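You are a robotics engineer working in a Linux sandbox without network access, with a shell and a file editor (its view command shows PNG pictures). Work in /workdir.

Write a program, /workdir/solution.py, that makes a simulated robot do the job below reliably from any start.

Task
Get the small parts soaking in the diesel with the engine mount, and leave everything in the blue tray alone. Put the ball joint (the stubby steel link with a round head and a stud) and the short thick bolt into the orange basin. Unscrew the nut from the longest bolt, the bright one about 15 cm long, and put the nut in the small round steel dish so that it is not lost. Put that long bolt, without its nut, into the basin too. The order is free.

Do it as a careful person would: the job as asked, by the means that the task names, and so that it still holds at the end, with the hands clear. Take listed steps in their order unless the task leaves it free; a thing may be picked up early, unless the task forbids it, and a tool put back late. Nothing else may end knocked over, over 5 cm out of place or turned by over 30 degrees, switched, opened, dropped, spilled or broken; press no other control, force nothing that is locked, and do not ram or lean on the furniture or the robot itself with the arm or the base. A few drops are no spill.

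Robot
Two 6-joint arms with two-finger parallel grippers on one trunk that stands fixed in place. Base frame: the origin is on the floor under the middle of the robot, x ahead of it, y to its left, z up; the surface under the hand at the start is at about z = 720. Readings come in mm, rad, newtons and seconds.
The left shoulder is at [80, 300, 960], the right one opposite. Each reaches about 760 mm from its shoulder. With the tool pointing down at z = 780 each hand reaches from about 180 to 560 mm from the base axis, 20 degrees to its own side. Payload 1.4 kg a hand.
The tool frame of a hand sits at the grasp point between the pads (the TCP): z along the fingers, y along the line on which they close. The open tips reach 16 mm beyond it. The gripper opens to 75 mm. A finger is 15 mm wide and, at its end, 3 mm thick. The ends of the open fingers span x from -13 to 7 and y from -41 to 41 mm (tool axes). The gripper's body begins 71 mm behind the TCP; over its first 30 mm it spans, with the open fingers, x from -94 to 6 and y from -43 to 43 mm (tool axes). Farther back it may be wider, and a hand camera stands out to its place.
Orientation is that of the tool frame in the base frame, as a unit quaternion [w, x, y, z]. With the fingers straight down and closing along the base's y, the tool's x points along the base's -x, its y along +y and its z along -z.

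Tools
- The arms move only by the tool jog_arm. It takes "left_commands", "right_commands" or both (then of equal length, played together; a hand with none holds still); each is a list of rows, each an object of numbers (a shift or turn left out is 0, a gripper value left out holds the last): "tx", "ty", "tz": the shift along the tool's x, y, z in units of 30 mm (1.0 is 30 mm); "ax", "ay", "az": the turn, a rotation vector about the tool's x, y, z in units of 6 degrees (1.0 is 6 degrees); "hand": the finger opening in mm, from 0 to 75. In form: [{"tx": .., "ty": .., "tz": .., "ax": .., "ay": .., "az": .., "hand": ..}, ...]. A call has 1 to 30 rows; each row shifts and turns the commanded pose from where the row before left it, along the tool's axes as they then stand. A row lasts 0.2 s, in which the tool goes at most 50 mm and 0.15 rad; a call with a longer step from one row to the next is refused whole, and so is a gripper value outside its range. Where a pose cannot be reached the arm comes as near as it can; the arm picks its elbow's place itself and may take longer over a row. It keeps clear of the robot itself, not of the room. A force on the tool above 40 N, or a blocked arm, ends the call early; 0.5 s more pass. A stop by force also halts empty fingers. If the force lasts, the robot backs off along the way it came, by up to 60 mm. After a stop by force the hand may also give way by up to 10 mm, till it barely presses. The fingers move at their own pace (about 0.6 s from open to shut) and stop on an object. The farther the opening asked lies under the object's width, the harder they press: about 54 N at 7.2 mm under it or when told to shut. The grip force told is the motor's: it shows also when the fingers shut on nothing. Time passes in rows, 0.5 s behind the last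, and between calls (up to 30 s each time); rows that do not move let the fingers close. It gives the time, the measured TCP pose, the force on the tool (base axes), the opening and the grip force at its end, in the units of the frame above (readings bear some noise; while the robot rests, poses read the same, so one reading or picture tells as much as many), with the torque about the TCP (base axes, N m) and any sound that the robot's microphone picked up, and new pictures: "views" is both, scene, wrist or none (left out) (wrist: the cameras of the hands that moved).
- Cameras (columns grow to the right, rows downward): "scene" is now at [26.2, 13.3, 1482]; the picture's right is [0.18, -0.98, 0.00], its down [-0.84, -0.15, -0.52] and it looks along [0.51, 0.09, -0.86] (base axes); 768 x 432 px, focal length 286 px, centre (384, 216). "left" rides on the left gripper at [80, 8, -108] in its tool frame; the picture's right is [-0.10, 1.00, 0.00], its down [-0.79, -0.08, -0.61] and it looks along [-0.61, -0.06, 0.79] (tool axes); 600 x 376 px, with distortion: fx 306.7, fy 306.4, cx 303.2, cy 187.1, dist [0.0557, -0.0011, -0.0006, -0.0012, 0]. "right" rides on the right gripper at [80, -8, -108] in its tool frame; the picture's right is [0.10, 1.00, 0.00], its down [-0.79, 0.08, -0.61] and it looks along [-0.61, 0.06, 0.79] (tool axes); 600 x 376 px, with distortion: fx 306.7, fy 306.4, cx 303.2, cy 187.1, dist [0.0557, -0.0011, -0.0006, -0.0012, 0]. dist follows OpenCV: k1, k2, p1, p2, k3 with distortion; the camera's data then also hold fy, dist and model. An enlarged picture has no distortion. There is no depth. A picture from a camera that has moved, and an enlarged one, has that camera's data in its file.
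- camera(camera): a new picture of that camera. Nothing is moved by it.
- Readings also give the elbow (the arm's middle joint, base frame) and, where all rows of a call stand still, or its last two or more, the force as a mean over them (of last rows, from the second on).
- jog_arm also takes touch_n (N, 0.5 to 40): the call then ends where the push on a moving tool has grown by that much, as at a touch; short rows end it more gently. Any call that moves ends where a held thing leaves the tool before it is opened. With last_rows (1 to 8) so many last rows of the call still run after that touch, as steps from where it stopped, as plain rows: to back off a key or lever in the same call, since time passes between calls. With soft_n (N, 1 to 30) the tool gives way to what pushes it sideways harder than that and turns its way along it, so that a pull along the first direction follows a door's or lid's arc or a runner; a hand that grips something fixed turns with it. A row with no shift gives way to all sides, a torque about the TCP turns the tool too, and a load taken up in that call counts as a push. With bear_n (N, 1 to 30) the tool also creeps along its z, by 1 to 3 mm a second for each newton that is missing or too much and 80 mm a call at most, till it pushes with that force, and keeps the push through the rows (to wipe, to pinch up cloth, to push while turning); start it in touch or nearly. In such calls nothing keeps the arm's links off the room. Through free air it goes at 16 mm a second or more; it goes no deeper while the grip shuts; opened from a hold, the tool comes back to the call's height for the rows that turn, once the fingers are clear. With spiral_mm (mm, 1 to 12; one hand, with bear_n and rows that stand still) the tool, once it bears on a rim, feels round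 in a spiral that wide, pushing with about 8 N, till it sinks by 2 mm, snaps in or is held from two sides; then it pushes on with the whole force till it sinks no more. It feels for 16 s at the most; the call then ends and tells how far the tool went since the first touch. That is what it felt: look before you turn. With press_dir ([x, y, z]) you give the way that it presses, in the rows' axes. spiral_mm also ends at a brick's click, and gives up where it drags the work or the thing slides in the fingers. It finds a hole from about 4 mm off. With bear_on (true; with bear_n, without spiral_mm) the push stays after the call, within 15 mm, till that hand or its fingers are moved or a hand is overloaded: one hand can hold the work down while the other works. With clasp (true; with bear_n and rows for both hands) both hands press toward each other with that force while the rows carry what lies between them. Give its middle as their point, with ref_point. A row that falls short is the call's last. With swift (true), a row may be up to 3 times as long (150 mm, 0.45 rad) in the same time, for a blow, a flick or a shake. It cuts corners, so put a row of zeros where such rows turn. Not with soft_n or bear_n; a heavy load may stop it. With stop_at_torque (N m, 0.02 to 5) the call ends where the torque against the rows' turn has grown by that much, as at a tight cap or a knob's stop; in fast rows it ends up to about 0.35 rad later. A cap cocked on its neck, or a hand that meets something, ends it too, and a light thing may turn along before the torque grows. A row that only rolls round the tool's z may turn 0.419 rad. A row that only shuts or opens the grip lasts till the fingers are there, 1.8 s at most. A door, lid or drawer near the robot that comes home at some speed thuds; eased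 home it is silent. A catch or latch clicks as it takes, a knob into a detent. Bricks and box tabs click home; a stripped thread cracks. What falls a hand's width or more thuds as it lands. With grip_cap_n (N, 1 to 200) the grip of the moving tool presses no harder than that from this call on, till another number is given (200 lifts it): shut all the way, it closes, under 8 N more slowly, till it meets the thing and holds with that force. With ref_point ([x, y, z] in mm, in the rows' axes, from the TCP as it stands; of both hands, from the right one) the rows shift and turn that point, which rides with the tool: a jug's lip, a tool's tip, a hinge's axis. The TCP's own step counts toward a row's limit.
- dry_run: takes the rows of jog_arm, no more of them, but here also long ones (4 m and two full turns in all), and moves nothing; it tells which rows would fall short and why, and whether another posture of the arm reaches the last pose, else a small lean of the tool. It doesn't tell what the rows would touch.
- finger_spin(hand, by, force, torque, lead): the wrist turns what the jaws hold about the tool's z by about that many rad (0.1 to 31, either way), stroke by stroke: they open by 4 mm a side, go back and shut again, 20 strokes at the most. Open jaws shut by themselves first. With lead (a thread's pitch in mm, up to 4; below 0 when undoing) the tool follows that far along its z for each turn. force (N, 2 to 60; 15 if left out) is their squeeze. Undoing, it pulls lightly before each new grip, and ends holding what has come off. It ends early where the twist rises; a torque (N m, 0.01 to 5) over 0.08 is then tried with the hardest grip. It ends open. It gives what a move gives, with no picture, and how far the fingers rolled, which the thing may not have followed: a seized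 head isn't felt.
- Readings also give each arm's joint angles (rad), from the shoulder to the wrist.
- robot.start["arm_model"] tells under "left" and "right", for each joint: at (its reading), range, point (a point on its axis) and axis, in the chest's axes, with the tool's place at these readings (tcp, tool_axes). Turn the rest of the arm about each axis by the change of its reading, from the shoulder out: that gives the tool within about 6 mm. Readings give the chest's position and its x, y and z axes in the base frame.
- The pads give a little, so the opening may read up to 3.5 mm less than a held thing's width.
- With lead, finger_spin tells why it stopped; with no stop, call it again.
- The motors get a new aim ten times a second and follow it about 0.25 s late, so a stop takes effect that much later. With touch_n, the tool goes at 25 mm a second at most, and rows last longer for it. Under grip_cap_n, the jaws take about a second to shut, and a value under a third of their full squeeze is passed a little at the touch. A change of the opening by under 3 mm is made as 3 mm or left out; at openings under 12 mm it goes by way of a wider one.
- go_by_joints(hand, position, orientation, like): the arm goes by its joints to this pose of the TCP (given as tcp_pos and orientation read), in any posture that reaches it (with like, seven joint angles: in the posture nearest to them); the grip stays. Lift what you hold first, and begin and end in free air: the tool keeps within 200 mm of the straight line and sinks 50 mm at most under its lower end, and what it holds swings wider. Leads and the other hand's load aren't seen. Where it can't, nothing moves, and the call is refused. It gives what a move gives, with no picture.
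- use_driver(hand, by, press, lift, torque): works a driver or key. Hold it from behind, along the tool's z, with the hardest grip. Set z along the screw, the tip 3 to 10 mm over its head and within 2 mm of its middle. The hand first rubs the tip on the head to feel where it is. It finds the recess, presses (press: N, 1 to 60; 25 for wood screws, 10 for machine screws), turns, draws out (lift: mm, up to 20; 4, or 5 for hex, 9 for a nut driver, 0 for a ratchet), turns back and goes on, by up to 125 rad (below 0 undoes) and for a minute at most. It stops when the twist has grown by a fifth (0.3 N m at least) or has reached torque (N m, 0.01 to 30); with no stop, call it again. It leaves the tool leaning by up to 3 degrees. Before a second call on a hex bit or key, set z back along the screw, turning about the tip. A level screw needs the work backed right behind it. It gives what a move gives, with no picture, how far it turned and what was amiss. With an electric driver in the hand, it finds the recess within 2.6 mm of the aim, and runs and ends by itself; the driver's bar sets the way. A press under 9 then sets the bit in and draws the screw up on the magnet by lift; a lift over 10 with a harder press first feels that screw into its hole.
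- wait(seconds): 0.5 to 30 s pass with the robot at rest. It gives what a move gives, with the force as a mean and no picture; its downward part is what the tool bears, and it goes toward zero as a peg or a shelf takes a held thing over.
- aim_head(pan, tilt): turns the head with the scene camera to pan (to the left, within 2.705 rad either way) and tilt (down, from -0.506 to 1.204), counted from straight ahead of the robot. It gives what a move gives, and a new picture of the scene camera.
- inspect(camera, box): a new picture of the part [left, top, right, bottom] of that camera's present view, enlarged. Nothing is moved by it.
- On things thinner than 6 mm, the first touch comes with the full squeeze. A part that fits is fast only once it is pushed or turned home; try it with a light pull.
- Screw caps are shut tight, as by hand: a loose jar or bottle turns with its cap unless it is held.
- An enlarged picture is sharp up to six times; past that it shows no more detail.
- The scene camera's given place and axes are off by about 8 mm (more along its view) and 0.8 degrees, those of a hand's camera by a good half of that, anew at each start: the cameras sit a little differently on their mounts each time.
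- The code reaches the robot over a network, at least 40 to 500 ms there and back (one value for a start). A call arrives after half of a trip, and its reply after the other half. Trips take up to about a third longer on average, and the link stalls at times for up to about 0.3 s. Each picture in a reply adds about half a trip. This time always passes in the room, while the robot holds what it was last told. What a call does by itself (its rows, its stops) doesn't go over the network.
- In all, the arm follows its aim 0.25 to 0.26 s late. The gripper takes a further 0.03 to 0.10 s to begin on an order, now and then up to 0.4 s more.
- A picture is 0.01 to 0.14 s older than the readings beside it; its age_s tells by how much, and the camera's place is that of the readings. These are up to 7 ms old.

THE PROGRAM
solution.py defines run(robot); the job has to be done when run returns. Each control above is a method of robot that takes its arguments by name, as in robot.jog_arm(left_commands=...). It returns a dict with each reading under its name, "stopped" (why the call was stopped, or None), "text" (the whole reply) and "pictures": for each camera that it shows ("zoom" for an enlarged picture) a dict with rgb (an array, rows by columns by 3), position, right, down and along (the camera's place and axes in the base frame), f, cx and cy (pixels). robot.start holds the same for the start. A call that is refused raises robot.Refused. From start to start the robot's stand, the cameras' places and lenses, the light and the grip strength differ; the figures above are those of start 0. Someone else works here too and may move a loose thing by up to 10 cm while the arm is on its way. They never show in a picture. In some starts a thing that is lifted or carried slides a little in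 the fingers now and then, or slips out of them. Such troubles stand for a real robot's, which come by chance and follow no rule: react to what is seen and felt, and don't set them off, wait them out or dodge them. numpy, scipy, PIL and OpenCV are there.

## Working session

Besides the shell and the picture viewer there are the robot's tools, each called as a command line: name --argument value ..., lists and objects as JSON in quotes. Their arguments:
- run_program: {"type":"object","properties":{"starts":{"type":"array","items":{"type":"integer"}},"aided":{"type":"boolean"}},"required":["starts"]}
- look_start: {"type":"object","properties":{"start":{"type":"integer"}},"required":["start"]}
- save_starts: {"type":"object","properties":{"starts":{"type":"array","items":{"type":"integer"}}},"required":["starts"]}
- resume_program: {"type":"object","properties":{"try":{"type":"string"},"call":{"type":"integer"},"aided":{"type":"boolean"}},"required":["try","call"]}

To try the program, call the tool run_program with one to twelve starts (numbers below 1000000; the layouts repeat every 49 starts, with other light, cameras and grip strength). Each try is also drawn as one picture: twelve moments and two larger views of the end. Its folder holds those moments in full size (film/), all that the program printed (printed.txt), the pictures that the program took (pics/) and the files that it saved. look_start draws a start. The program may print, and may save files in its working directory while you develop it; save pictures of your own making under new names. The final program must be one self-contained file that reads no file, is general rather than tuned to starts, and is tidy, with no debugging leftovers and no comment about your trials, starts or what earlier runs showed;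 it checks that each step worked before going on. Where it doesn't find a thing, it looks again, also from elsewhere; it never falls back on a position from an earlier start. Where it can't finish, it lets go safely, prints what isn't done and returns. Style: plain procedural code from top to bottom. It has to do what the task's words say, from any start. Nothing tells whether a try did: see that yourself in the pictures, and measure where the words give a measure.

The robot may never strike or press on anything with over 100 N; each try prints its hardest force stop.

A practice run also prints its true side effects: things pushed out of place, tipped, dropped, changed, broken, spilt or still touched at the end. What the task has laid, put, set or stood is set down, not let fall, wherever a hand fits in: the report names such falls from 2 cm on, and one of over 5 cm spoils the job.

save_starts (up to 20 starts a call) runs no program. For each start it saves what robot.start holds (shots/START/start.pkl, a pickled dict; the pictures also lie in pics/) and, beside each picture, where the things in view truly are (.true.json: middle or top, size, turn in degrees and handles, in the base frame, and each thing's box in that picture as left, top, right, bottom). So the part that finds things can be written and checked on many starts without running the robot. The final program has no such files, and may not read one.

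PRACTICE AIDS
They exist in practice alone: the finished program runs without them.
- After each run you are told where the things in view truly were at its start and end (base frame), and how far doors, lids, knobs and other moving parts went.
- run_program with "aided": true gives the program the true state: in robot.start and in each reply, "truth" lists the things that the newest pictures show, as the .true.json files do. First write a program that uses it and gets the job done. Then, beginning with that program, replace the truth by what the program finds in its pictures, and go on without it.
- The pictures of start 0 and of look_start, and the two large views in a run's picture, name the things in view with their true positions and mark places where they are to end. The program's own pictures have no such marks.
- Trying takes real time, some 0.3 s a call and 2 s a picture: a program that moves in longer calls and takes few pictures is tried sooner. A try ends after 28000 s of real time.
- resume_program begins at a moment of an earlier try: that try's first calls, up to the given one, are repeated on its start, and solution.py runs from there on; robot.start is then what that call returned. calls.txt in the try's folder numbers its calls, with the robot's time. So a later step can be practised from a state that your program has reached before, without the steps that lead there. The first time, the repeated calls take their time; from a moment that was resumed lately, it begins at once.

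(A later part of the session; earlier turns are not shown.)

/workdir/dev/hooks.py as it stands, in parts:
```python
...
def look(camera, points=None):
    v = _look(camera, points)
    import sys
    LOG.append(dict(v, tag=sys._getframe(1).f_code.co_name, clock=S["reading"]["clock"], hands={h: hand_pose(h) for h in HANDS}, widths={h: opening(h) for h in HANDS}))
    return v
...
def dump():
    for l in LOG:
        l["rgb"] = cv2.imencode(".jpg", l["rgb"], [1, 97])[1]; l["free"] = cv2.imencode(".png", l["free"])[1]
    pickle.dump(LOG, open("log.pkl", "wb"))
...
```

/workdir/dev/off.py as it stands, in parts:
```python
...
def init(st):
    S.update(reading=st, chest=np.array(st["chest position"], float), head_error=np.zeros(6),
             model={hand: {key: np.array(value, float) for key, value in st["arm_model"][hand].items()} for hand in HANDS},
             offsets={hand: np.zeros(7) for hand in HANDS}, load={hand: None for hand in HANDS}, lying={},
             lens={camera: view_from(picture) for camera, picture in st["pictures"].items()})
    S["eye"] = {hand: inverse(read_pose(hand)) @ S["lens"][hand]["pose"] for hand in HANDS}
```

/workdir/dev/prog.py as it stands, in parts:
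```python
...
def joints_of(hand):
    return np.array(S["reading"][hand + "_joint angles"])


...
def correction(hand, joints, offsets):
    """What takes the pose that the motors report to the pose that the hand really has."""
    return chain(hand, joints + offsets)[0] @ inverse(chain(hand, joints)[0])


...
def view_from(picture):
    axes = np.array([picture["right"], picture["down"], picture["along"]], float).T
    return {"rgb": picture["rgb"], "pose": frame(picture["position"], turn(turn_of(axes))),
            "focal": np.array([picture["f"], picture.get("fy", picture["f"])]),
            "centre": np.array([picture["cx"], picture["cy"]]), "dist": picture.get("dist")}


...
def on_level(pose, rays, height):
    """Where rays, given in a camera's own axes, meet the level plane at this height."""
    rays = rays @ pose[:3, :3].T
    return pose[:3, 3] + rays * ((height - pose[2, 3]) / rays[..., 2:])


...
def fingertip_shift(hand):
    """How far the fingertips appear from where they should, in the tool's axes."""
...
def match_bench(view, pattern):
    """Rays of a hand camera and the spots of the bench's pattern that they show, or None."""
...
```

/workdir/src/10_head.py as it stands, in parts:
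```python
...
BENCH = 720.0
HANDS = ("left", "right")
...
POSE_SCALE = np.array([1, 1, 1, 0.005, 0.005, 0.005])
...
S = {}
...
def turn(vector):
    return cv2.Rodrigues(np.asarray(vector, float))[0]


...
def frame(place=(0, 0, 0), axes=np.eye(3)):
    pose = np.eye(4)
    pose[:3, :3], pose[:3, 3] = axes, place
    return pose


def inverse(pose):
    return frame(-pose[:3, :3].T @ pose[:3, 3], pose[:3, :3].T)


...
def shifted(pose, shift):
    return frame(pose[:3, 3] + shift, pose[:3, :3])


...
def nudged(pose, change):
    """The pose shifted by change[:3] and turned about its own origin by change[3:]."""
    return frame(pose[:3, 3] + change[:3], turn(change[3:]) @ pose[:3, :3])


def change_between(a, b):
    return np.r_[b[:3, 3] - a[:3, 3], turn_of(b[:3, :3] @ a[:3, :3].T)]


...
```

```bash
cd /workdir; cat > dev/a6.py <<'E'
from off import *
tiles,pat=pickle.load(open('dev/truemap.pkl','rb'))
class R:
    def inspect(s,camera,box): return {'pictures':{'zoom':cur[0]}}
    def camera(s,camera): return {'pictures':{camera:cur[0]}}
def reg(v,pat):
    m=match_bench(v,pat)
    if m is None or len(m[0])<25: return None
    f=least_squares(lambda d:np.r_[(on_level(nudged(v['pose'],d),m[0],BENCH)-m[1]).ravel(),d/POSE_SCALE/100],np.zeros(6),x_scale=POSE_SCALE)
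    return shifted(nudged(v['pose'],f.x),[-0.6,-2.8,-1.0])
D={}
for s in (5,11):
    st=pickle.load(open(f'shots/{s}/start.pkl','rb')); init(st); S['robot']=R()
    L=pickle.load(open(f'runs/006_start{s}/log.pkl','rb'))
    for h in HANDS:
        S['reading']=st; cur=[st['pictures'][h]]
        eye=shifted(S['eye'][h],-fingertip_shift(h)); rows=[]
        for r,p in [(st,cur[0])]+[(l['r'],l['pic']) for l in L if l['cam']==h]:
            S['reading']=r; cur=[p]; T=reg(look(h),pat)
            if T is None: continue
            rows.append((joints_of(h),view_from(p)['pose']@inverse(S['eye'][h]),T@inverse(eye)))
        D[s,h]=(S['model'][h],rows)
pickle.dump(D,open('/tmp/D.pkl','wb'))
E
python3 dev/a6.py; cat > dev/a7.py <<'E'
from off import *
D=pickle.load(open('/tmp/D.pkl','rb'))
S['chest']=np.array([0,0,960.])
for (s,h),(m,rows) in D.items():
    S['model']={h:m}
    for name,sp in (('joints',[0,0,1]),('+base',[20,0,1]),('+tool',[0,20,1]),('both',[20,20,1])):
        spread=np.r_[[0.05]*6,[sp[0]]*3,[sp[1]]*3,[0.007]*3]
        def res(z):
            x=z*spread; o=[]
            for q,rd,T in rows:
                P=shifted(correction(h,q,np.insert(x[:6],2,0))@rd@frame(x[9:12],turn(x[12:15])),x[6:9])
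                o.append(change_between(P,T)/[.7,.7,.7,.003,.003,.003])
            return np.r_[np.ravel(o),z]
        f=least_squares(res,np.zeros(15)); x=f.x*spread; r=f.fun[:-15].reshape(-1,6)
        print(s,h[0],len(rows),name,'cost',round(f.cost),'dq',np.degrees(x[:6]),'b',x[6:9].round(1),'t',x[9:12].round(1),'res',(r.std(0)*[.7,.7,.7,.17,.17,.17]).round(1))
E
python3 dev/a7.py | sed 's/  */ /g'
```

```text
5 l 25 joints cost 101 dq [-0.07 0.34 -0.48 0.65 -0.62 -3.46] b [-0. -0. 0.] t [-0. -0. 0.] res [1. 0.9 0.9 0.1 0.2 0.1]
5 l 25 +base cost 69 dq [-0.33 -0.58 0.91 0.27 -0.63 -3.69] b [ 4.7 -2.5 -0.1] t [0. 0. 0.] res [0.7 0.8 0.6 0.1 0.2 0.2]
5 l 25 +tool cost 88 dq [-0.03 0.56 -0.15 0.14 -0.61 -3.1 ] b [0. 0. 0.] t [-0.5 0.4 -2.8] res [0.7 0.9 0.8 0.1 0.2 0.2]
5 l 25 both cost 56 dq [-0.21 -0.29 0.71 0.22 -0.61 -3.26] b [ 4.1 -1.8 -4.5] t [ 0. 0.4 -5.4] res [0.4 0.8 0.4 0.1 0.2 0.2]
5 r 25 joints cost 238 dq [ 0.18 -2.29 2.87 -3.1 0.18 -1.24] b [ 0. 0. -0.] t [ 0. 0. -0.] res [0.8 0.8 2.4 0.2 0.2 0.2]
5 r 25 +base cost 82 dq [ 0.03 -0.13 0.18 -2.83 0.18 -1.39] b [-11.2 1.1 2.4] t [-0. 0. -0.] res [0.5 0.9 0.5 0.2 0.2 0.2]
5 r 25 +tool cost 221 dq [ 0.15 -1.88 2.63 -3.32 0.19 -1.74] b [ 0. 0. -0.] t [ 1.6 0.7 -1.7] res [0.8 1. 2.2 0.2 0.2 0.2]
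5 r 25 both cost 70 dq [ 0.08 0.2 -0.13 -2.87 0.19 -1.77] b [-11.2 0.6 -1.2] t [ 1. 0.5 -4.5] res [0.3 0.8 0.4 0.2 0.2 0.2]
11 l 25 joints cost 184 dq [-0.66 1.37 -1.61 1.89 -0.83 -1.12] b [0. 0. 0.] t [ 0. -0. -0.] res [1.1 1.4 1.6 0.1 0.2 0.1]
11 l 25 +base cost 68 dq [-0.38 -0.47 0.74 1.6 -0.81 -0.93] b [ 9.6 0.3 -2.2] t [ 0. -0. 0.] res [0.6 0.9 0.6 0.1 0.2 0.1]
11 l 25 +tool cost 177 dq [-0.63 1.52 -1.32 1.5 -0.82 -0.91] b [-0. 0. -0.] t [-0.5 0.3 -2.1] res [0.9 1.5 1.6 0.1 0.2 0.1]
11 l 25 both cost 59 dq [-0.24 -0.19 0.5 1.56 -0.8 -0.51] b [ 9.2 1.2 -6.2] t [ 0.5 0.4 -4.9] res [0.4 0.8 0.5 0.1 0.2 0.1]
11 r 25 joints cost 86 dq [ 0.01 0.03 -0.09 0.12 0.28 1.6 ] b [-0. 0. -0.] t [0. 0. 0.] res [0.5 1.2 0.2 0.1 0.2 0.2]
11 r 25 +base cost 81 dq [ 0.17 -0.32 0.33 0.09 0.28 1.74] b [ 1.7 -1. -0.4] t [0. 0. 0.] res [0.5 1.1 0.4 0.1 0.2 0.2]
11 r 25 +tool cost 72 dq [-0.03 0.38 -0.29 -0.06 0.28 1.11] b [ 0. 0. -0.] t [ 1.4 0.7 -1.5] res [0.5 1. 0.4 0.1 0.2 0.2]
11 r 25 both cost 63 dq [ 0.23 0.03 -0.04 0.08 0.29 1.36] b [ 1.9 -1.6 -3.5] t [ 1.7 0.5 -3.8] res [0.3 0.8 0.3 0.1 0.2 0.2]
```

```bash
cd /workdir; ls; ls dev src runs; wc -l src/*.py dev/*.py; cat src/10_head.py src/20_arm.py
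```

```text
__pycache__
dev
pics
runs
shots
solution.py
src
start0
dev:
a1.py
a2.py
a3.py
a4.py
a5.py
a6.py
a7.py
build.sh
det.py
e1.py
e2.py
e3.py
hooks.py
lib0.py
mont.py
off.py
prog.py
reg.py
show.py
t1.py
tab.py
tips.py
truemap.pkl
vis.py

runs:
004_start0
005_start1
006_start11
006_start5
007_start2
007_start3
008_start3

src:
10_head.py
20_arm.py
30_cam.py
40_find.py
80_begin.py
  112 src/10_head.py
  231 src/20_arm.py
  217 src/30_cam.py
  138 src/40_find.py
   20 src/80_begin.py
   13 dev/a1.py
   34 dev/a2.py
    8 dev/a3.py
   14 dev/a4.py
   40 dev/a5.py
   23 dev/a6.py
   15 dev/a7.py
   58 dev/det.py
   32 dev/e1.py
   18 dev/e2.py
    5 dev/e3.py
   45 dev/hooks.py
   70 dev/lib0.py
   12 dev/mont.py
   27 dev/off.py
  763 dev/prog.py
   61 dev/reg.py
   16 dev/show.py
   10 dev/t1.py
   17 dev/tab.py
   56 dev/tips.py
   33 dev/vis.py
 2088 total
"""Puts the ball joint, the short bolt and the long bolt in the basin, and the long bolt's nut in the dish.

Lengths are in mm.  A pose is a 4 x 4 matrix in the base frame.
"""
import itertools

import cv2
import numpy as np
from scipy.ndimage import map_coordinates
from scipy.optimize import least_squares
from scipy.spatial.transform import Rotation

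BENCH = 720.0
HANDS = ("left", "right")
SIDE = {"left": 1, "right": -1}
DOWN = np.diag([-1.0, 1.0, -1.0])
UP = np.array([0.0, 0.0, 1.0])
POSE_SCALE = np.array([1, 1, 1, 0.005, 0.005, 0.005])

# The gripper in its tool frame; a finger's y counts outward from its pad.
TIP = 16.0
FINGERTIP = np.array([(6, 6.3, -4.3), (6, 2.8, 15.7), (6, 0, 15.7), (-4.6, 0, 15.7), (-14.7, 0.1, 5.7), (-28.7, 0.9, -10.3)])
FINGER_HULL = np.array([(7, -1, 17), (7, 4, 17), (-6, -1, 17), (9, 34, -71), (9, -1, -71), (-94, -1, -71)])
BODY_HULL = np.array([(x, y, -68) for x in (10, -94) for y in (-80, 80)])

# The vessels' walls as (radius, height over the bench), and the engine mount as blocks behind its front plate.
BASIN_WALL = [(90, 7), (120, 19), (140, 32), (180, 75), (212, 128)]
DISH_WALL = [(66, 4), (74, 42)]
MOUNT_BLOCKS = np.array([[(0, -42, 0), (58, 42, 70)], [(0, -64, 55), (84, 64, 142)]], float)

# The parts as round pieces (from, to, radius, finish) in their own plane, x pointing to the threaded tip.
HEAD_AND_SHANK = [((-73, 0), (-66.5, 0), 9.3, "hex"), ((-66.5, 0), (45, 0), 5, "smooth"), ((45, 0), (73, 0), 5, "thread")]
PARTS = {
    "long bolt": {"pieces": HEAD_AND_SHANK + [((45, 0), (53, 0), 9.3, "hex")], "height": 8.5, "sides": [1]},
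    "short bolt": {"pieces": [((-14.5, 0), (-2, 0), 5, "smooth"), ((-2, 0), (21, 0), 5, "thread"),
                              ((-21, 0), (-14.5, 0), 9.3, "hex")], "height": 7, "sides": [1]},
    "ball joint": {"pieces": [((0, -12), (0, 9), 13.5, "black"), ((0, 9), (0, 14), 10, "black"),
                              ((12, 0), (27, 0), 6.3, "smooth"), ((27, 0), (58, 0), 5, "thread"),
                              ((37, 0), (45, 0), 8.7, "hex"), ((0, 14), (0, 33), 5.7, "smooth"),
                              ((0, 33), (0, 48), 4.5, "thread"), ((0, 38), (0, 46), 7.3, "hex")],
                   "height": 11, "sides": [1, -1]},
}
# A finish's grey, and the strength and relative width of its highlight.
FINISHES = {"smooth": (45, 140, 0.45), "thread": (45, 0, 1), "black": (25, 0, 1), "hex": (55, 105, 0.55)}

BENCH_AREA = np.array([250, 750, -560, 560])

# Views of the bench beside the basin: x and y from the basin's middle, z, and the tool's yaw, pitch and lean.
CALIBRATION_POSES = [(-240, 330, 820, 0, 0, 0), (-220, 330, 930, 0, 10, 0), (-190, 400, 860, -70, 0, 0),
                     (-190, 330, 880, 70, 0, 0), (-210, 420, 880, 0, -15, 25), (-210, 290, 900, 0, -15, -25)]

# What the program has read, measured and done so far; filled by run().
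S = {}


# ---------------------------------------------------------------- geometry

def turn(vector):
    return cv2.Rodrigues(np.asarray(vector, float))[0]


def turn_of(matrix):
    return Rotation.from_matrix(matrix).as_rotvec()


def about(axis, degrees):
    return turn(np.eye(3)["xyz".index(axis)] * np.radians(degrees))


def frame(place=(0, 0, 0), axes=np.eye(3)):
    pose = np.eye(4)
    pose[:3, :3], pose[:3, 3] = axes, place
    return pose


def inverse(pose):
    return frame(-pose[:3, :3].T @ pose[:3, 3], pose[:3, :3].T)


def carry(pose, points):
    return np.asarray(points, float) @ pose[:3, :3].T + pose[:3, 3]


def shifted(pose, shift):
    return frame(pose[:3, 3] + shift, pose[:3, :3])


def backed(pose, distance):
    return pose @ frame((0, 0, -distance))


def nudged(pose, change):
    """The pose shifted by change[:3] and turned about its own origin by change[3:]."""
    return frame(pose[:3, 3] + change[:3], turn(change[3:]) @ pose[:3, :3])


def change_between(a, b):
    return np.r_[b[:3, 3] - a[:3, 3], turn_of(b[:3, :3] @ a[:3, :3].T)]


def distance(a, b):
    return np.linalg.norm(a[:3, 3] - b[:3, 3])


def unit(vectors):
    return vectors / np.linalg.norm(vectors, axis=-1, keepdims=True)


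def heading(vector):
    return np.degrees(np.arctan2(vector[1], vector[0]))


# ---------------------------------------------------------------- arm model

def chain(hand, joints):
    """The tool's pose, the joints' axes and the joints' places at these joint angles."""
    model = S["model"][hand]
    axes, places = np.zeros((7, 3)), np.zeros((7, 3))
    rotation, shift = np.eye(3), S["chest"]
    for i in range(7):
        axes[i], places[i] = rotation @ model["axis"][i], rotation @ model["point"][i] + shift
        rotation = rotation @ turn(model["axis"][i] * (joints[i] - model["at"][i]))
        shift = places[i] - rotation @ model["point"][i]
    return frame(rotation @ model["tcp"] + shift, rotation @ model["tool_axes"].T), axes, places


def posture(hand, pose, seed=None, spare=0.1):
    """Joint angles that reach the pose with some travel to spare, or None."""
    model = S["model"][hand]
    low, high = model["range"].T + np.outer([1, -1], spare * (np.arange(7) != 2))
    low[3] += 0.3 + 2 * spare
    joints = np.array([0, 0.6, 0, 1.6, 0.5, 1.57, 0]) if seed is None else seed
    for _ in range(30):
        tool, axes, places = chain(hand, joints + S["offsets"][hand])
        miss = change_between(tool, pose) * [1, 1, 1, 200, 200, 200]
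        if np.linalg.norm(miss) < 0.1:
            return joints
        rate = np.vstack([np.cross(axes, tool[:3, 3] - places).T, 200 * axes.T])
        step = rate.T @ np.linalg.solve(rate @ rate.T + 25 * np.eye(6), miss)
        joints, before = np.clip(joints + step * min(1, 0.5 / np.abs(step).max()), low, high), joints
        if np.abs(joints - before).max() < 1e-5:
            break
    return None


def joints_of(hand):
    return np.array(S["reading"][hand + "_joint angles"])


def opening(hand):
    return S["reading"][hand + "_gripper_width"]


def read_pose(hand):
    w, x, y, z = S["reading"][hand + "_orientation"]
    return frame(S["reading"][hand + "_tcp_pos"], Rotation.from_quat([x, y, z, w]).as_matrix())


def correction(hand, joints, offsets):
    """What takes the pose that the motors report to the pose that the hand really has."""
    return chain(hand, joints + offsets)[0] @ inverse(chain(hand, joints)[0])


def hand_pose(hand):
    return correction(hand, joints_of(hand), S["offsets"][hand]) @ read_pose(hand)


# ---------------------------------------------------------------- clearance

def strut(a, b, radius, end_radius=None):
    """Balls (x, y, z, radius) that fill a rod from a to b."""
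    count = 2 + int(np.linalg.norm(np.subtract(b, a)) / max(radius, 12))
    return np.linspace([*a, radius], [*b, end_radius or radius], count)


def gripper_balls(hand, width):
    rods = [strut((-8, -28, -86), (-8, 28, -86), 17), strut((-80, -28, -86), (-80, 28, -86), 17),
            strut((-44, 0, -110), (-44, 0, -165), 36), strut((-15, 0, -120), (80, 0, -118), 10),
            [[88, 8 * SIDE[hand], -118, 22]]]
    for side in (1, -1):
        tip, root = side * (width / 2 + 2), side * (width / 2 + 16)
        rods += [strut((2, tip, 8), (-6, root, -62), 4, 14), strut((-8, tip, 8), (-78, root, -62), 4, 14),
                 strut((-6, root, -62), (-78, root, -62), 14), strut((-8, 28 * side, -86), (-80, 28 * side, -86), 17)]
    return np.vstack(rods)


def placed_balls(pose, balls):
    return np.c_[carry(pose, balls[:, :3]), balls[:, 3]]


def arm_balls(hand, joints, width):
    tool, _, places = chain(hand, joints + S["offsets"][hand])
    wrist = carry(tool, (-44, 0, -165))
    return np.vstack([placed_balls(tool, gripper_balls(hand, width)), strut(places[3], places[4], 45),
                      strut(places[4], places[5], 40), strut(wrist, wrist + 1.5 * (places[5] - wrist), 36)])


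def gap_to_bowl(balls, middle, profile):
    """Distances of balls from a wall of revolution, given as (radius, height) corners."""
    points = np.c_[np.linalg.norm(balls[:, :2] - middle, axis=1), balls[:, 2] - BENCH][:, None]
    start, along = np.array(profile[:-1], float), np.diff(profile, axis=0)
    part = np.clip(((points - start) * along).sum(2) / (along ** 2).sum(1), 0, 1)
    return np.linalg.norm(points - start - part[..., None] * along, axis=2).min(1) - balls[:, 3]


def gap_to_mount(balls):
    inside = carry(inverse(S["mount"]), balls[:, :3])
    gaps = [np.linalg.norm(np.maximum(np.maximum(low - inside, inside - high), 0), axis=1) for low, high in MOUNT_BLOCKS]
    return np.min(gaps, axis=0) - balls[:, 3]


def clearance(balls):
    """The least distance of the balls from the room; fingertips may come down to what they work on."""
    bulky = balls[balls[:, 3] > 7]
    gaps = [gap_to_mount(balls), gap_to_bowl(bulky, S["basin"], BASIN_WALL) - 4, bulky[:, 2] - bulky[:, 3] - BENCH + 10]
    if "dish" in S:
        gaps.append(gap_to_bowl(balls, S["dish"], DISH_WALL))
    return np.concatenate(gaps).min()


def room_at(hand, pose, width, seed=None):
    """The arm's clearance with the tool at this pose; far below zero if it is out of reach."""
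    joints = posture(hand, pose, seed)
    return -1000 if joints is None else clearance(arm_balls(hand, joints, width))


# ---------------------------------------------------------------- motion

def act(tool, **arguments):
    S["reading"] = getattr(S["robot"], tool)(**arguments)
    return S["reading"]


def follow(hand, poses, pace, **options):
    """Leads the command through these poses, as the motors count them.  False if it was stopped."""
    rows, aim = [], S["aim"][hand]
    for pose in poses:
        change = change_between(aim, pose)
        count = int(max(np.linalg.norm(change[:3]) / pace, np.linalg.norm(change[3:]) / 0.12)) + 1
        for _ in range(count):
            step = np.r_[change[:3] @ aim[:3, :3] / 30, np.degrees(change[3:]) @ aim[:3, :3] / 6] / count
            rows.append(dict(zip(("tx", "ty", "tz", "ax", "ay", "az"), step.tolist())))
            aim = nudged(aim, change / count)
    rows += [{"tz": 0.0}] * 2
    for first in range(0, len(rows), 30):
        stopped = act("jog_arm", **{hand + "_commands": rows[first:first + 30]}, **options)["stopped"]
        if stopped:
            break
    lag = change_between(read_pose(hand), aim)
    lost = stopped or np.linalg.norm(lag[:3]) > 20 or np.linalg.norm(lag[3:]) > 0.06
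    S["aim"][hand] = read_pose(hand) if lost else aim
    return not stopped


def as_read(hand, pose):
    joints = posture(hand, pose, joints_of(hand), spare=0.02)
    if joints is None:
        raise RuntimeError("the %s hand cannot reach a pose that it needs" % hand)
    return inverse(correction(hand, joints, S["offsets"][hand])) @ pose


def settle(hand, pose, within, tries=5):
    """Takes up the lag of the soft joints."""
    wanted = as_read(hand, pose)
    for _ in range(tries):
        lag = change_between(read_pose(hand), wanted)
        if np.linalg.norm(lag[:3]) < within and np.linalg.norm(lag[3:]) < 0.02:
            return
        aim = nudged(S["aim"][hand], 0.8 * lag)
        if distance(aim, wanted) > 15 or not follow(hand, [aim], 10):
            return


def line(hand, pose, pace=25, within=None, **options):
    """Moves the tool straight to the pose.  False if it was stopped on the way."""
    arrived = follow(hand, [as_read(hand, pose)], pace, **options)
    if arrived and within:
        settle(hand, pose, within)
    return arrived


def sweep(start, end):
    count = 2 + int(np.abs(end - start).max() / 0.06)
    return list(np.linspace(start, end, count)[1:])


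def lifted_postures(hand, joints, height):
    """The posture with the tool raised to the height, drawn in towards the shoulder if it has to be."""
    pose = chain(hand, joints + S["offsets"][hand])[0]
    rise = max(0, height - pose[2, 3])
    inward = unit((S["model"][hand]["point"][0] - pose[:3, 3]) * [1, 1, 0])
    found = [posture(hand, shifted(pose, rise * (UP + slant * inward)), joints, 0.03) for slant in (0, 0.3, 0.7)]
    return [raised for raised in found if raised is not None][:1] or [joints]


def travel(hand, pose, within=None):
    """Swings the arm to the pose by the lowest way that keeps it and its load clear of everything."""
    start, end = joints_of(hand), posture(hand, pose, spare=0.03)
    if end is None:
        raise RuntimeError("the %s hand cannot reach a pose that it needs" % hand)
    other = HANDS[1 - HANDS.index(hand)]
    other_balls = arm_balls(other, joints_of(other), opening(other))

    def room(joints):
        balls = arm_balls(hand, joints, opening(hand))
        apart = np.linalg.norm(balls[:, None, :3] - other_balls[:, :3], axis=2) - balls[:, 3:] - other_balls[:, 3]
        gaps = [clearance(balls), apart.min(), balls[:, 2].min() - BENCH]
        if S["load"][hand] is not None:
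            load = placed_balls(chain(hand, joints + S["offsets"][hand])[0], S["load"][hand])
            gaps += [gap_to_mount(load).min(), gap_to_bowl(load, S["basin"], BASIN_WALL).min(),
                     gap_to_bowl(load, S["dish"], DISH_WALL).min(), (load[:, 2] - load[:, 3]).min() - BENCH]
        return min(gaps)

    needed, ways = min(22, room(start) - 3, room(end) - 3), []
    for height in (0, 830, 880, 920, 960, 1010):
        stops = [start] + lifted_postures(hand, start, height) + lifted_postures(hand, end, height) + [end]
        way = [joints for a, b in zip(stops, stops[1:]) if np.abs(a - b).max() > 1e-3 for joints in sweep(a, b)]
        ways.append((min(map(room, way), default=needed), way))
        if ways[-1][0] >= needed:
            break
    gap, way = max(ways, key=lambda entry: entry[0])
    if gap < min(needed, 5):
        raise RuntimeError("there is no clear way for the %s hand" % hand)
    if not follow(hand, [chain(hand, joints)[0] for joints in way], 45 if S["load"][hand] is None else 28):
        raise RuntimeError("the %s arm was stopped on its way" % hand)
    if within:
        settle(hand, pose, within)


def set_grip(hand, width):
    act("jog_arm", **{hand + "_commands": [{"hand": float(width)}] * 4})
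    return opening(hand)


def parking_pose(hand):
    return frame((300, 520 * SIDE[hand], 960), about("z", 45 * SIDE[hand]) @ DOWN)


def park(hand):
    if distance(hand_pose(hand), parking_pose(hand)) > 40:
        travel(hand, parking_pose(hand))
```

```bash
cd /workdir; cat src/30_cam.py src/40_find.py src/80_begin.py
```

```text
# ---------------------------------------------------------------- cameras

def view_from(picture):
    axes = np.array([picture["right"], picture["down"], picture["along"]], float).T
    return {"rgb": picture["rgb"], "pose": frame(picture["position"], turn(turn_of(axes))),
            "focal": np.array([picture["f"], picture.get("fy", picture["f"])]),
            "centre": np.array([picture["cx"], picture["cy"]]), "dist": picture.get("dist")}


def pixels(view, points):
    seen = carry(inverse(view["pose"]), points)
    flat = seen[..., :2] / np.maximum(seen[..., 2:], 1e-3)
    if view["dist"] is not None:
        k1, k2, p1, p2, _ = view["dist"]
        x, y = np.clip(flat[..., 0], -2, 2), np.clip(flat[..., 1], -2, 2)
        r2 = x * x + y * y
        gain = 1 + r2 * (k1 + r2 * k2)
        flat = np.stack([x * gain + 2 * p1 * x * y + p2 * (r2 + 2 * x * x),
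                         y * gain + p1 * (r2 + 2 * y * y) + 2 * p2 * x * y], -1)
    return flat * view["focal"] + view["centre"]


def on_level(pose, rays, height):
    """Where rays, given in a camera's own axes, meet the level plane at this height."""
    rays = rays @ pose[:3, :3].T
    return pose[:3, 3] + rays * ((height - pose[2, 3]) / rays[..., 2:])


def plain_view(camera):
    """The camera's lens and its best known pose, without a new picture."""
    pose = nudged(S["lens"]["scene"]["pose"], S["head_error"]) if camera == "scene" else hand_pose(camera) @ S["eye"][camera]
    return dict(S["lens"][camera], pose=pose)


def look(camera, points=None):
    """A new picture; with points, the enlarged part of the camera's view that holds them."""
    plain = plain_view(camera)
    if points is None:
        picture = S["robot"].camera(camera=camera)["pictures"][camera]
    else:
        size = np.array(plain["rgb"].shape[1::-1])
        spots = pixels(plain, points)
        low, high = np.clip(spots.min(0), 0, size), np.clip(spots.max(0), 0, size)
        half = size / 2 * np.clip(((high - low) / size).max(), 1 / 6, 1)
        middle = np.clip((low + high) / 2, half, size - half)
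        box = np.r_[middle - half, middle + half].round().astype(int).tolist()
        picture = S["robot"].inspect(camera=camera, box=box)["pictures"]["zoom"]
    view = dict(view_from(picture), pose=plain["pose"], camera=camera)
    view["free"] = np.full(view["rgb"].shape[:2], 255, np.uint8)
    if camera != "scene":
        for side in (1, -1):
            finger = (FINGER_HULL + [0, opening(camera) / 2, 0]) * [1, side, 1]
            corners = pixels(view, carry(hand_pose(camera), finger)).astype(np.int32)
            cv2.fillConvexPoly(view["free"], cv2.convexHull(corners), 0)
        body = pixels(view, carry(hand_pose(camera), BODY_HULL)).astype(np.int32)
        cv2.fillConvexPoly(view["free"], cv2.convexHull(body), 0)
    return view


def area_around(middle, reach):
    return np.array([middle[0] - reach, middle[0] + reach, middle[1] - reach, middle[1] + reach]).round()


def corners_of(area, height):
    return [(x, y, height) for x in area[:2] for y in area[2:]]


def area_grid(area, height, step):
    x, y = np.meshgrid(np.arange(area[0], area[1], step), np.arange(area[2], area[3], step), indexing="ij")
    return np.stack([x, y, np.full_like(x, height)], -1)


def plan_view(views, area, height, step):
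    """The pictures as seen from straight above (rows along x, columns along y), and where they show anything."""
    grid = area_grid(area, height, float(step))
    image, seen = np.zeros(grid.shape, np.uint8), np.zeros(grid.shape[:2], bool)
    for view in views:
        spots = pixels(view, grid).astype(np.float32)
        fineness = np.median(np.linalg.norm(np.diff(spots[::8, ::8], axis=1), axis=2)) / 8
        rgb = cv2.GaussianBlur(view["rgb"], (0, 0), max(0.3, 0.4 * fineness))
        free = cv2.remap(view["free"], spots, None, cv2.INTER_LINEAR) == 255
        image[free] = cv2.remap(rgb, spots, None, cv2.INTER_LINEAR)[free]
        seen |= free
    return image, seen


def brightness(rgb):
    return np.log(cv2.cvtColor(rgb, cv2.COLOR_RGB2GRAY).astype(np.float32) + 15)


def blur(image, width):
    return cv2.GaussianBlur(image, (0, 0), width)


def blur_seen(image, seen, width):
    weight = seen.astype(np.float32)
    return blur(image * weight, width) / np.maximum(blur(weight, width), 1e-3)


def peak(scores):
    return np.array(np.unravel_index(scores.argmax(), scores.shape))


# ---------------------------------------------------------------- calibration

def fingertip_shift(hand):
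    """How far the fingertips appear from where they should, in the tool's axes."""
    tool = hand_pose(hand)
    view = look(hand, carry(tool, [(0, y, z) for y in (-52, 52) for z in (-5, 25)]))
    light = blur(brightness(view["rgb"]), 1.0)
    reach = int(0.1 * view["focal"][0])
    slope_v, slope_u = (np.pad(slope, 3 * reach) for slope in np.gradient(light))
    outlines, normals, spots = [], [], []
    for side in (1, -1):
        corners = (FINGERTIP + [0, opening(hand) / 2, 0]) * [1, side, 1]
        marks = np.vstack([np.linspace(a, b, 6, endpoint=False) for a, b in zip(corners, corners[1:])] + [corners[-1]])
        along = unit(np.diff(pixels(view, carry(tool, marks)), axis=0))
        outlines.append((marks[1:] + marks[:-1]) / 2)
        normals.append(side * along[:, ::-1] * [-1, 1])
        expected, score = pixels(view, carry(tool, outlines[-1])), 0
        for (u, v), normal in zip(expected.round().astype(int) + 2 * reach, normals[-1]):
            window = np.s_[v:v + 2 * reach + 1, u:u + 2 * reach + 1]
            score = score + np.tanh(8 * (slope_u[window] * normal[0] + slope_v[window] * normal[1]))
        spots.append(expected + peak(score)[::-1] - reach)
    outline, normal, spot = np.vstack(outlines), np.vstack(normals), np.vstack(spots)
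    shift = least_squares(lambda d: (pixels(view, carry(tool, outline + d)) - spot).ravel(), np.zeros(3)).x
    across = pixels(view, carry(tool, outline + shift))[:, None] + normal[:, None] * np.arange(-5, 5.1, 0.25)[:, None]
    rise = np.gradient(map_coordinates(light, across[..., ::-1].transpose(2, 0, 1), order=1, mode="nearest"), axis=1)
    edge = across[np.arange(len(across)), rise.argmax(1)]
    return least_squares(lambda d: ((pixels(view, carry(tool, outline + d)) - edge) * normal).sum(1),
                         shift, loss="soft_l1").x


def stone_pattern(image, seen):
    light = brightness(image)
    return (blur_seen(light, seen, 1) - blur_seen(light, seen, 7)) * seen


def match_bench(view, pattern):
    """Rays of a hand camera and the spots of the bench's pattern that they show, or None."""
    first, half = view["pose"], 18
    for reach in (45, 6):
        image, seen = plan_view([view], BENCH_AREA, BENCH, 1)
        grid = area_grid(BENCH_AREA, BENCH, 1.0)
        seen &= np.linalg.norm(grid - view["pose"][:3, 3], axis=2) < 1.7 * (view["pose"][2, 3] - BENCH)
        own = stone_pattern(image, seen)
        usable = cv2.erode(seen.astype(np.uint8), np.ones((2 * half + 1,) * 2), borderValue=0)
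        cells = 12 * np.argwhere(usable[::12, ::12])
        padded, pairs = np.pad(pattern, half + reach), []
        for i, j in cells[::1 + len(cells) // 250]:
            window = padded[i:i + 2 * (half + reach) + 1, j:j + 2 * (half + reach) + 1]
            scores = cv2.matchTemplate(window, own[i - half:i + half + 1, j - half:j + half + 1], cv2.TM_CCOEFF_NORMED)
            a, b = peak(scores)
            if scores[a, b] > 0.5 and 0 < min(a, b) and max(a, b) < 2 * reach:
                fine = [(s[0] - s[2]) / (2 * (s[0] + s[2] - 2 * s[1]) - 1e-9)
                        for s in (scores[a - 1:a + 2, b], scores[a, b - 1:b + 2])]
                pairs.append((grid[i, j], grid[i, j] + [a + fine[0] - reach, b + fine[1] - reach, 0]))
        if len(pairs) < 20:
            return None
        here, there = np.array(pairs).transpose(1, 0, 2)
        agree = cv2.findHomography(here[:, :2], there[:, :2], cv2.RANSAC, 0.7 + reach / 25)[1].ravel() > 0
        if agree.sum() < 20:
            return None
        rays, spots = carry(inverse(view["pose"]), here[agree]), there[agree]
        fit = least_squares(lambda d: np.r_[(on_level(nudged(first, d), rays, BENCH) - spots).ravel(), d / POSE_SCALE / 50],
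                            np.zeros(6), x_scale=POSE_SCALE)
        view = dict(view, pose=nudged(first, fit.x))
    thin = 1 + len(rays) // 60
    return rays[::thin], spots[::thin]


def calibrate(tiles):
    """Measures the errors of the cameras' mounts and of the joints' zeros from views of the bench."""
    pattern, sights = stone_pattern(*plan_view(tiles, BENCH_AREA, BENCH, 1)), []
    head = plain_view("scene")["pose"]
    for hand in HANDS:
        side, shifts = SIDE[hand], []
        set_grip(hand, 75)
        for number, (x, y, z, yaw, pitch, lean) in enumerate(CALIBRATION_POSES):
            axes = about("x", lean * side) @ about("y", pitch) @ about("z", yaw * side) @ DOWN
            pose = frame((S["basin"][0] + x, S["basin"][1] + y * side, z), axes)
            if room_at(hand, pose, 75) < 25:
                continue
            travel(hand, pose)
            if len(shifts) < 3:
                shifts.append(fingertip_shift(hand))
            match = match_bench(look(hand), pattern)
            if match:
                sights.append((hand, joints_of(hand), read_pose(hand), match[0], carry(inverse(head), match[1])))
        if sum(sight[0] == hand for sight in sights) < 3:
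            raise RuntimeError("the %s camera cannot be matched to the bench" % hand)
        S["eye"][hand] = shifted(S["eye"][hand], -np.median(shifts, axis=0))
        park(hand)

    def unpack(errors, hand):
        own = errors[6:15] if hand == "left" else errors[15:24]
        twist = frame((6, 0, TIP), turn(own[6:])) @ frame((-6, 0, -TIP))
        return np.insert(own[:6], 2, 0), twist @ S["eye"][hand]

    def misfit(scaled):
        errors, misses = scaled * spread, [scaled]
        scene = nudged(head, errors[:6])
        for (hand, joints, read, rays, scene_rays), play in zip(sights, errors[24:].reshape(-1, 6)):
            offsets, eye = unpack(errors, hand)
            pose = nudged(correction(hand, joints, offsets) @ read, play) @ eye
            misses.append((on_level(pose, rays, BENCH) - on_level(scene, scene_rays, BENCH))[:, :2].ravel() / 0.7)
        return np.concatenate(misses)

    spread = np.r_[[7] * 3, [0.01] * 3, ([0.015] * 3 + [0.035] * 3 + [0.006] * 3) * 2, ([0.8] * 3 + [0.002] * 3) * len(sights)]
    errors = least_squares(misfit, np.zeros(len(spread)), max_nfev=6).x * spread
    S["head_error"] = errors[:6]
    for hand in HANDS:
        S["offsets"][hand], S["eye"][hand] = unpack(errors, hand)
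    for tile in tiles:
        tile["pose"] = plain_view("scene")["pose"]


# ---------------------------------------------------------------- finding things

def edge_field(light, floor=0.05):
    """Two channels that tell the direction of the edges, whichever side is the brighter."""
    along_x, along_y = np.gradient(light)
    strength = along_x ** 2 + along_y ** 2 + floor ** 2
    return np.dstack([(along_x ** 2 - along_y ** 2) / strength, 2 * along_x * along_y / strength])


def correlate(image, template):
    """The sum of products for the template's middle at each pixel."""
    half = template.shape[0] // 2
    padded = cv2.copyMakeBorder(image, half, half, half, half, cv2.BORDER_CONSTANT)
    return cv2.matchTemplate(padded, template.astype(np.float32), cv2.TM_CCORR)


def ring_score(image, seen, radius):
    """For each pixel, the share of a circle round it that runs along edges."""
    x, y = np.mgrid[-radius - 4:radius + 5, -radius - 4:radius + 5]
    weight, angle = np.exp(-(np.hypot(x, y) - radius) ** 2 / 2), 2 * np.arctan2(y, x)
    field = edge_field(blur(brightness(image), 0.7)) * cv2.erode(seen.astype(np.uint8), np.ones((5, 5)))[..., None]
    return correlate(field, np.dstack([np.cos(angle), np.sin(angle)]) * (weight / weight.sum())[..., None])


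def orange(image):
    red, green, blue = blur(image, 1).astype(np.float32).transpose(2, 0, 1) + 10
    return (red > 1.35 * green) & (red > 1.8 * blue)


def find_basin():
    """Finds the basin and the engine mount in it."""
    area, (radius, height) = np.array([300, 1100, -600, 600]), BASIN_WALL[-1]
    image, seen = plan_view([look("scene")], area, BENCH + height, 2)
    x, y = np.mgrid[-110:111, -110:111]
    wall = (np.hypot(x, y) > 70) & (np.hypot(x, y) < 100)
    colour = correlate((orange(image) & seen).astype(np.float32), wall / wall.sum())
    if colour.max() < 0.3:
        return False
    area = area_around(area[::2] + 2 * peak(colour), 270)
    view = look("scene", corners_of(area_around(area[::2] + 270, 235), BENCH + height))
    image, seen = plan_view([view], area, BENCH + height, 1)
    rim = (ring_score(image, seen, radius + 2) + ring_score(image, seen, radius - 8))[230:310, 230:310]
    S["basin"], S["basin_view"] = area[::2] + 230 + peak(rim), view

    area = area_around(S["basin"], 190)
    image, _ = plan_view([view], area, BENCH + MOUNT_BLOCKS[1, 1, 2], 1)
    white = np.log(image.min(2).astype(np.float32) + 15)
    ridges = np.minimum(cv2.morphologyEx(blur(white, 0.8), cv2.MORPH_TOPHAT, np.ones((11, 11))), 0.7)
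    x, y, best = *np.mgrid[-90:91, -90:91], (0,)
    for yaw in range(-90, 90, 3):
        deep, wide = np.tensordot(about("z", -yaw)[:2, :2], [x, y], 1)
        plates = []
        for depth in (4, 53):
            bar = (abs(deep - depth) < 3) & (abs(wide) < 60)
            border = (abs(deep - depth) < 9) & (abs(wide) < 70) & ~bar
            plates.append(correlate(ridges, bar / bar.sum() - border / border.sum()))
        scores = np.minimum(*plates)[90:290, 90:290]
        best = max(best, (scores.max(), yaw, *(area[::2] + 90 + peak(scores))))
    note("basin", S["basin"], colour.max(), rim.max(), "mount", best)
    if best[0] < 0.1:
        return False
    S["mount"] = frame((*best[2:], BENCH), about("z", best[1]))
    return True


def find_dish(view, area):
    radius, height = DISH_WALL[-1]
    image, seen = plan_view([view], area, BENCH + height, 1)
    scores = ring_score(image, seen & ~orange(image), radius)
    note("dish", area[::2] + peak(scores), scores.max())
    if scores.max() < 0.25:
        return False
    S["dish"] = area[::2] + peak(scores)
    return True


def steel_features(light, seen=None):
    """Edge direction, darkness and highlights of a plan view at 0.5 mm a pixel, brought to 1 mm a pixel."""
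    light = blur(light, 0.8)
    matt = cv2.morphologyEx(light, cv2.MORPH_OPEN, cv2.getStructuringElement(cv2.MORPH_ELLIPSE, (13, 13)))
    around = blur(matt, 20) if seen is None else blur_seen(matt, seen, 20)
    features = np.dstack([edge_field(light), 1.5 * np.clip(around - matt, -0.3, 0.6), 2 * np.clip(light - matt - 0.3, 0, 0.8)])
    if seen is not None:
        features *= cv2.erode(seen.astype(np.uint8), np.ones((7, 7)))[..., None]
    return np.ascontiguousarray(blur(features, 1.8)[::2, ::2])


def sketch(name, yaw, side):
    """The features that a part lying at this yaw shows from above."""
    half = int(max(np.hypot(*end) for piece in PARTS[name]["pieces"] for end in piece[:2])) + 16
    grid = np.mgrid[-2 * half:2 * half + 1, -2 * half:2 * half + 1] / 2
    spots = np.tensordot(grid, about("z", yaw)[:2, :2], (0, 0)) * [1, side]
    grey, body = np.zeros(grid.shape[1:], np.float32), np.zeros(grid.shape[1:], np.float32)
    for start, end, radius, finish in PARTS[name]["pieces"]:
        along = np.subtract(end, start)
        share = (spots - start) @ along / (along @ along)
        across = (spots - start) @ (unit(along)[::-1] * [-1, 1]) / radius
        inside = (share >= 0) & (share <= 1) & (abs(across) <= 1)
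        dark, shine, width = FINISHES[finish]
        grey[inside], body[inside] = dark + shine * np.exp(-(across[inside] / width) ** 4), 1
    return steel_features(np.log(15 + np.where(body > 0, grey, 110 * (1 - 0.6 * blur(body, 6)))))


def find_part(name, views, area, allowed=None):
    """The best fit of a lying part in these pictures: its score and its pose."""
    height = BENCH + PARTS[name]["height"]
    image, seen = plan_view(views, area, height, 0.5)
    features = steel_features(brightness(image), seen)
    spots = area_grid(area, height, 1.0)
    allowed = np.ones(spots.shape[:2], bool) if allowed is None else allowed(spots)

    def fit(yaw, side):
        template = sketch(name, yaw, side)
        weight = np.minimum(1, 4 * blur(np.linalg.norm(template, axis=2), 2))
        energy = correlate((features ** 2).sum(2), weight)
        own = (template ** 2).sum()
        scores = 2 * correlate(features, template) / (np.maximum(energy, 0) + own) * allowed
        return float(scores.max()), yaw, side, tuple(peak(scores))

    best = max(fit(yaw, side) for yaw in range(0, 360, 8) for side in PARTS[name]["sides"])
    score, yaw, side, cell = max(fit(best[1] + change, best[2]) for change in np.arange(-6, 6.1, 1.5))
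    note(name, "score", round(score, 2), "at", spots[cell], "yaw", yaw, "side", side)
    return score, frame(spots[cell], about("z", yaw) @ about("x", 90 - 90 * side))


def survey():
    """Enlarged pictures of the bench within the arms' reach."""
    return [look("scene", corners_of([x, x + 250, y - 190, y + 190], BENCH)) for x in (500, 280) for y in (-360, 360, 0)]


def on_open_bench(spots):
    balls = np.c_[spots.reshape(-1, 3), np.zeros(spots.size // 3)]
    free = np.linalg.norm(balls[:, :2] - S["basin"], axis=1) > BASIN_WALL[-1][0] - 40
    for pose, reach in S["lying"].values():
        free &= np.linalg.norm(balls[:, None, :3] - carry(pose, reach), axis=2).min(1) > 14
    return free.reshape(spots.shape[:2])


def begin(robot):
    """Reads the robot's own data, clears the head camera's view and calibrates."""
    start = robot.start
    S.update(robot=robot, reading=start, chest=np.array(start["chest position"], float), head_error=np.zeros(6),
             model={hand: {key: np.array(value, float) for key, value in start["arm_model"][hand].items()} for hand in HANDS},
             offsets={hand: np.zeros(7) for hand in HANDS}, load={hand: None for hand in HANDS}, lying={},
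             lens={camera: view_from(picture) for camera, picture in start["pictures"].items()})
    S["aim"] = {hand: read_pose(hand) for hand in HANDS}
    S["eye"] = {hand: inverse(read_pose(hand)) @ S["lens"][hand]["pose"] for hand in HANDS}
    for hand in HANDS:
        line(hand, shifted(hand_pose(hand), 70 * UP), 45)
        line(hand, parking_pose(hand), 45)
    S["lens"]["scene"] = view_from(act("aim_head", pan=0.0, tilt=1.0)["pictures"]["scene"])
    if not (find_basin() or find_basin()):
        raise RuntimeError("the basin with the engine mount was not found")
    tiles = survey()
    calibrate(tiles)
    return tiles
```

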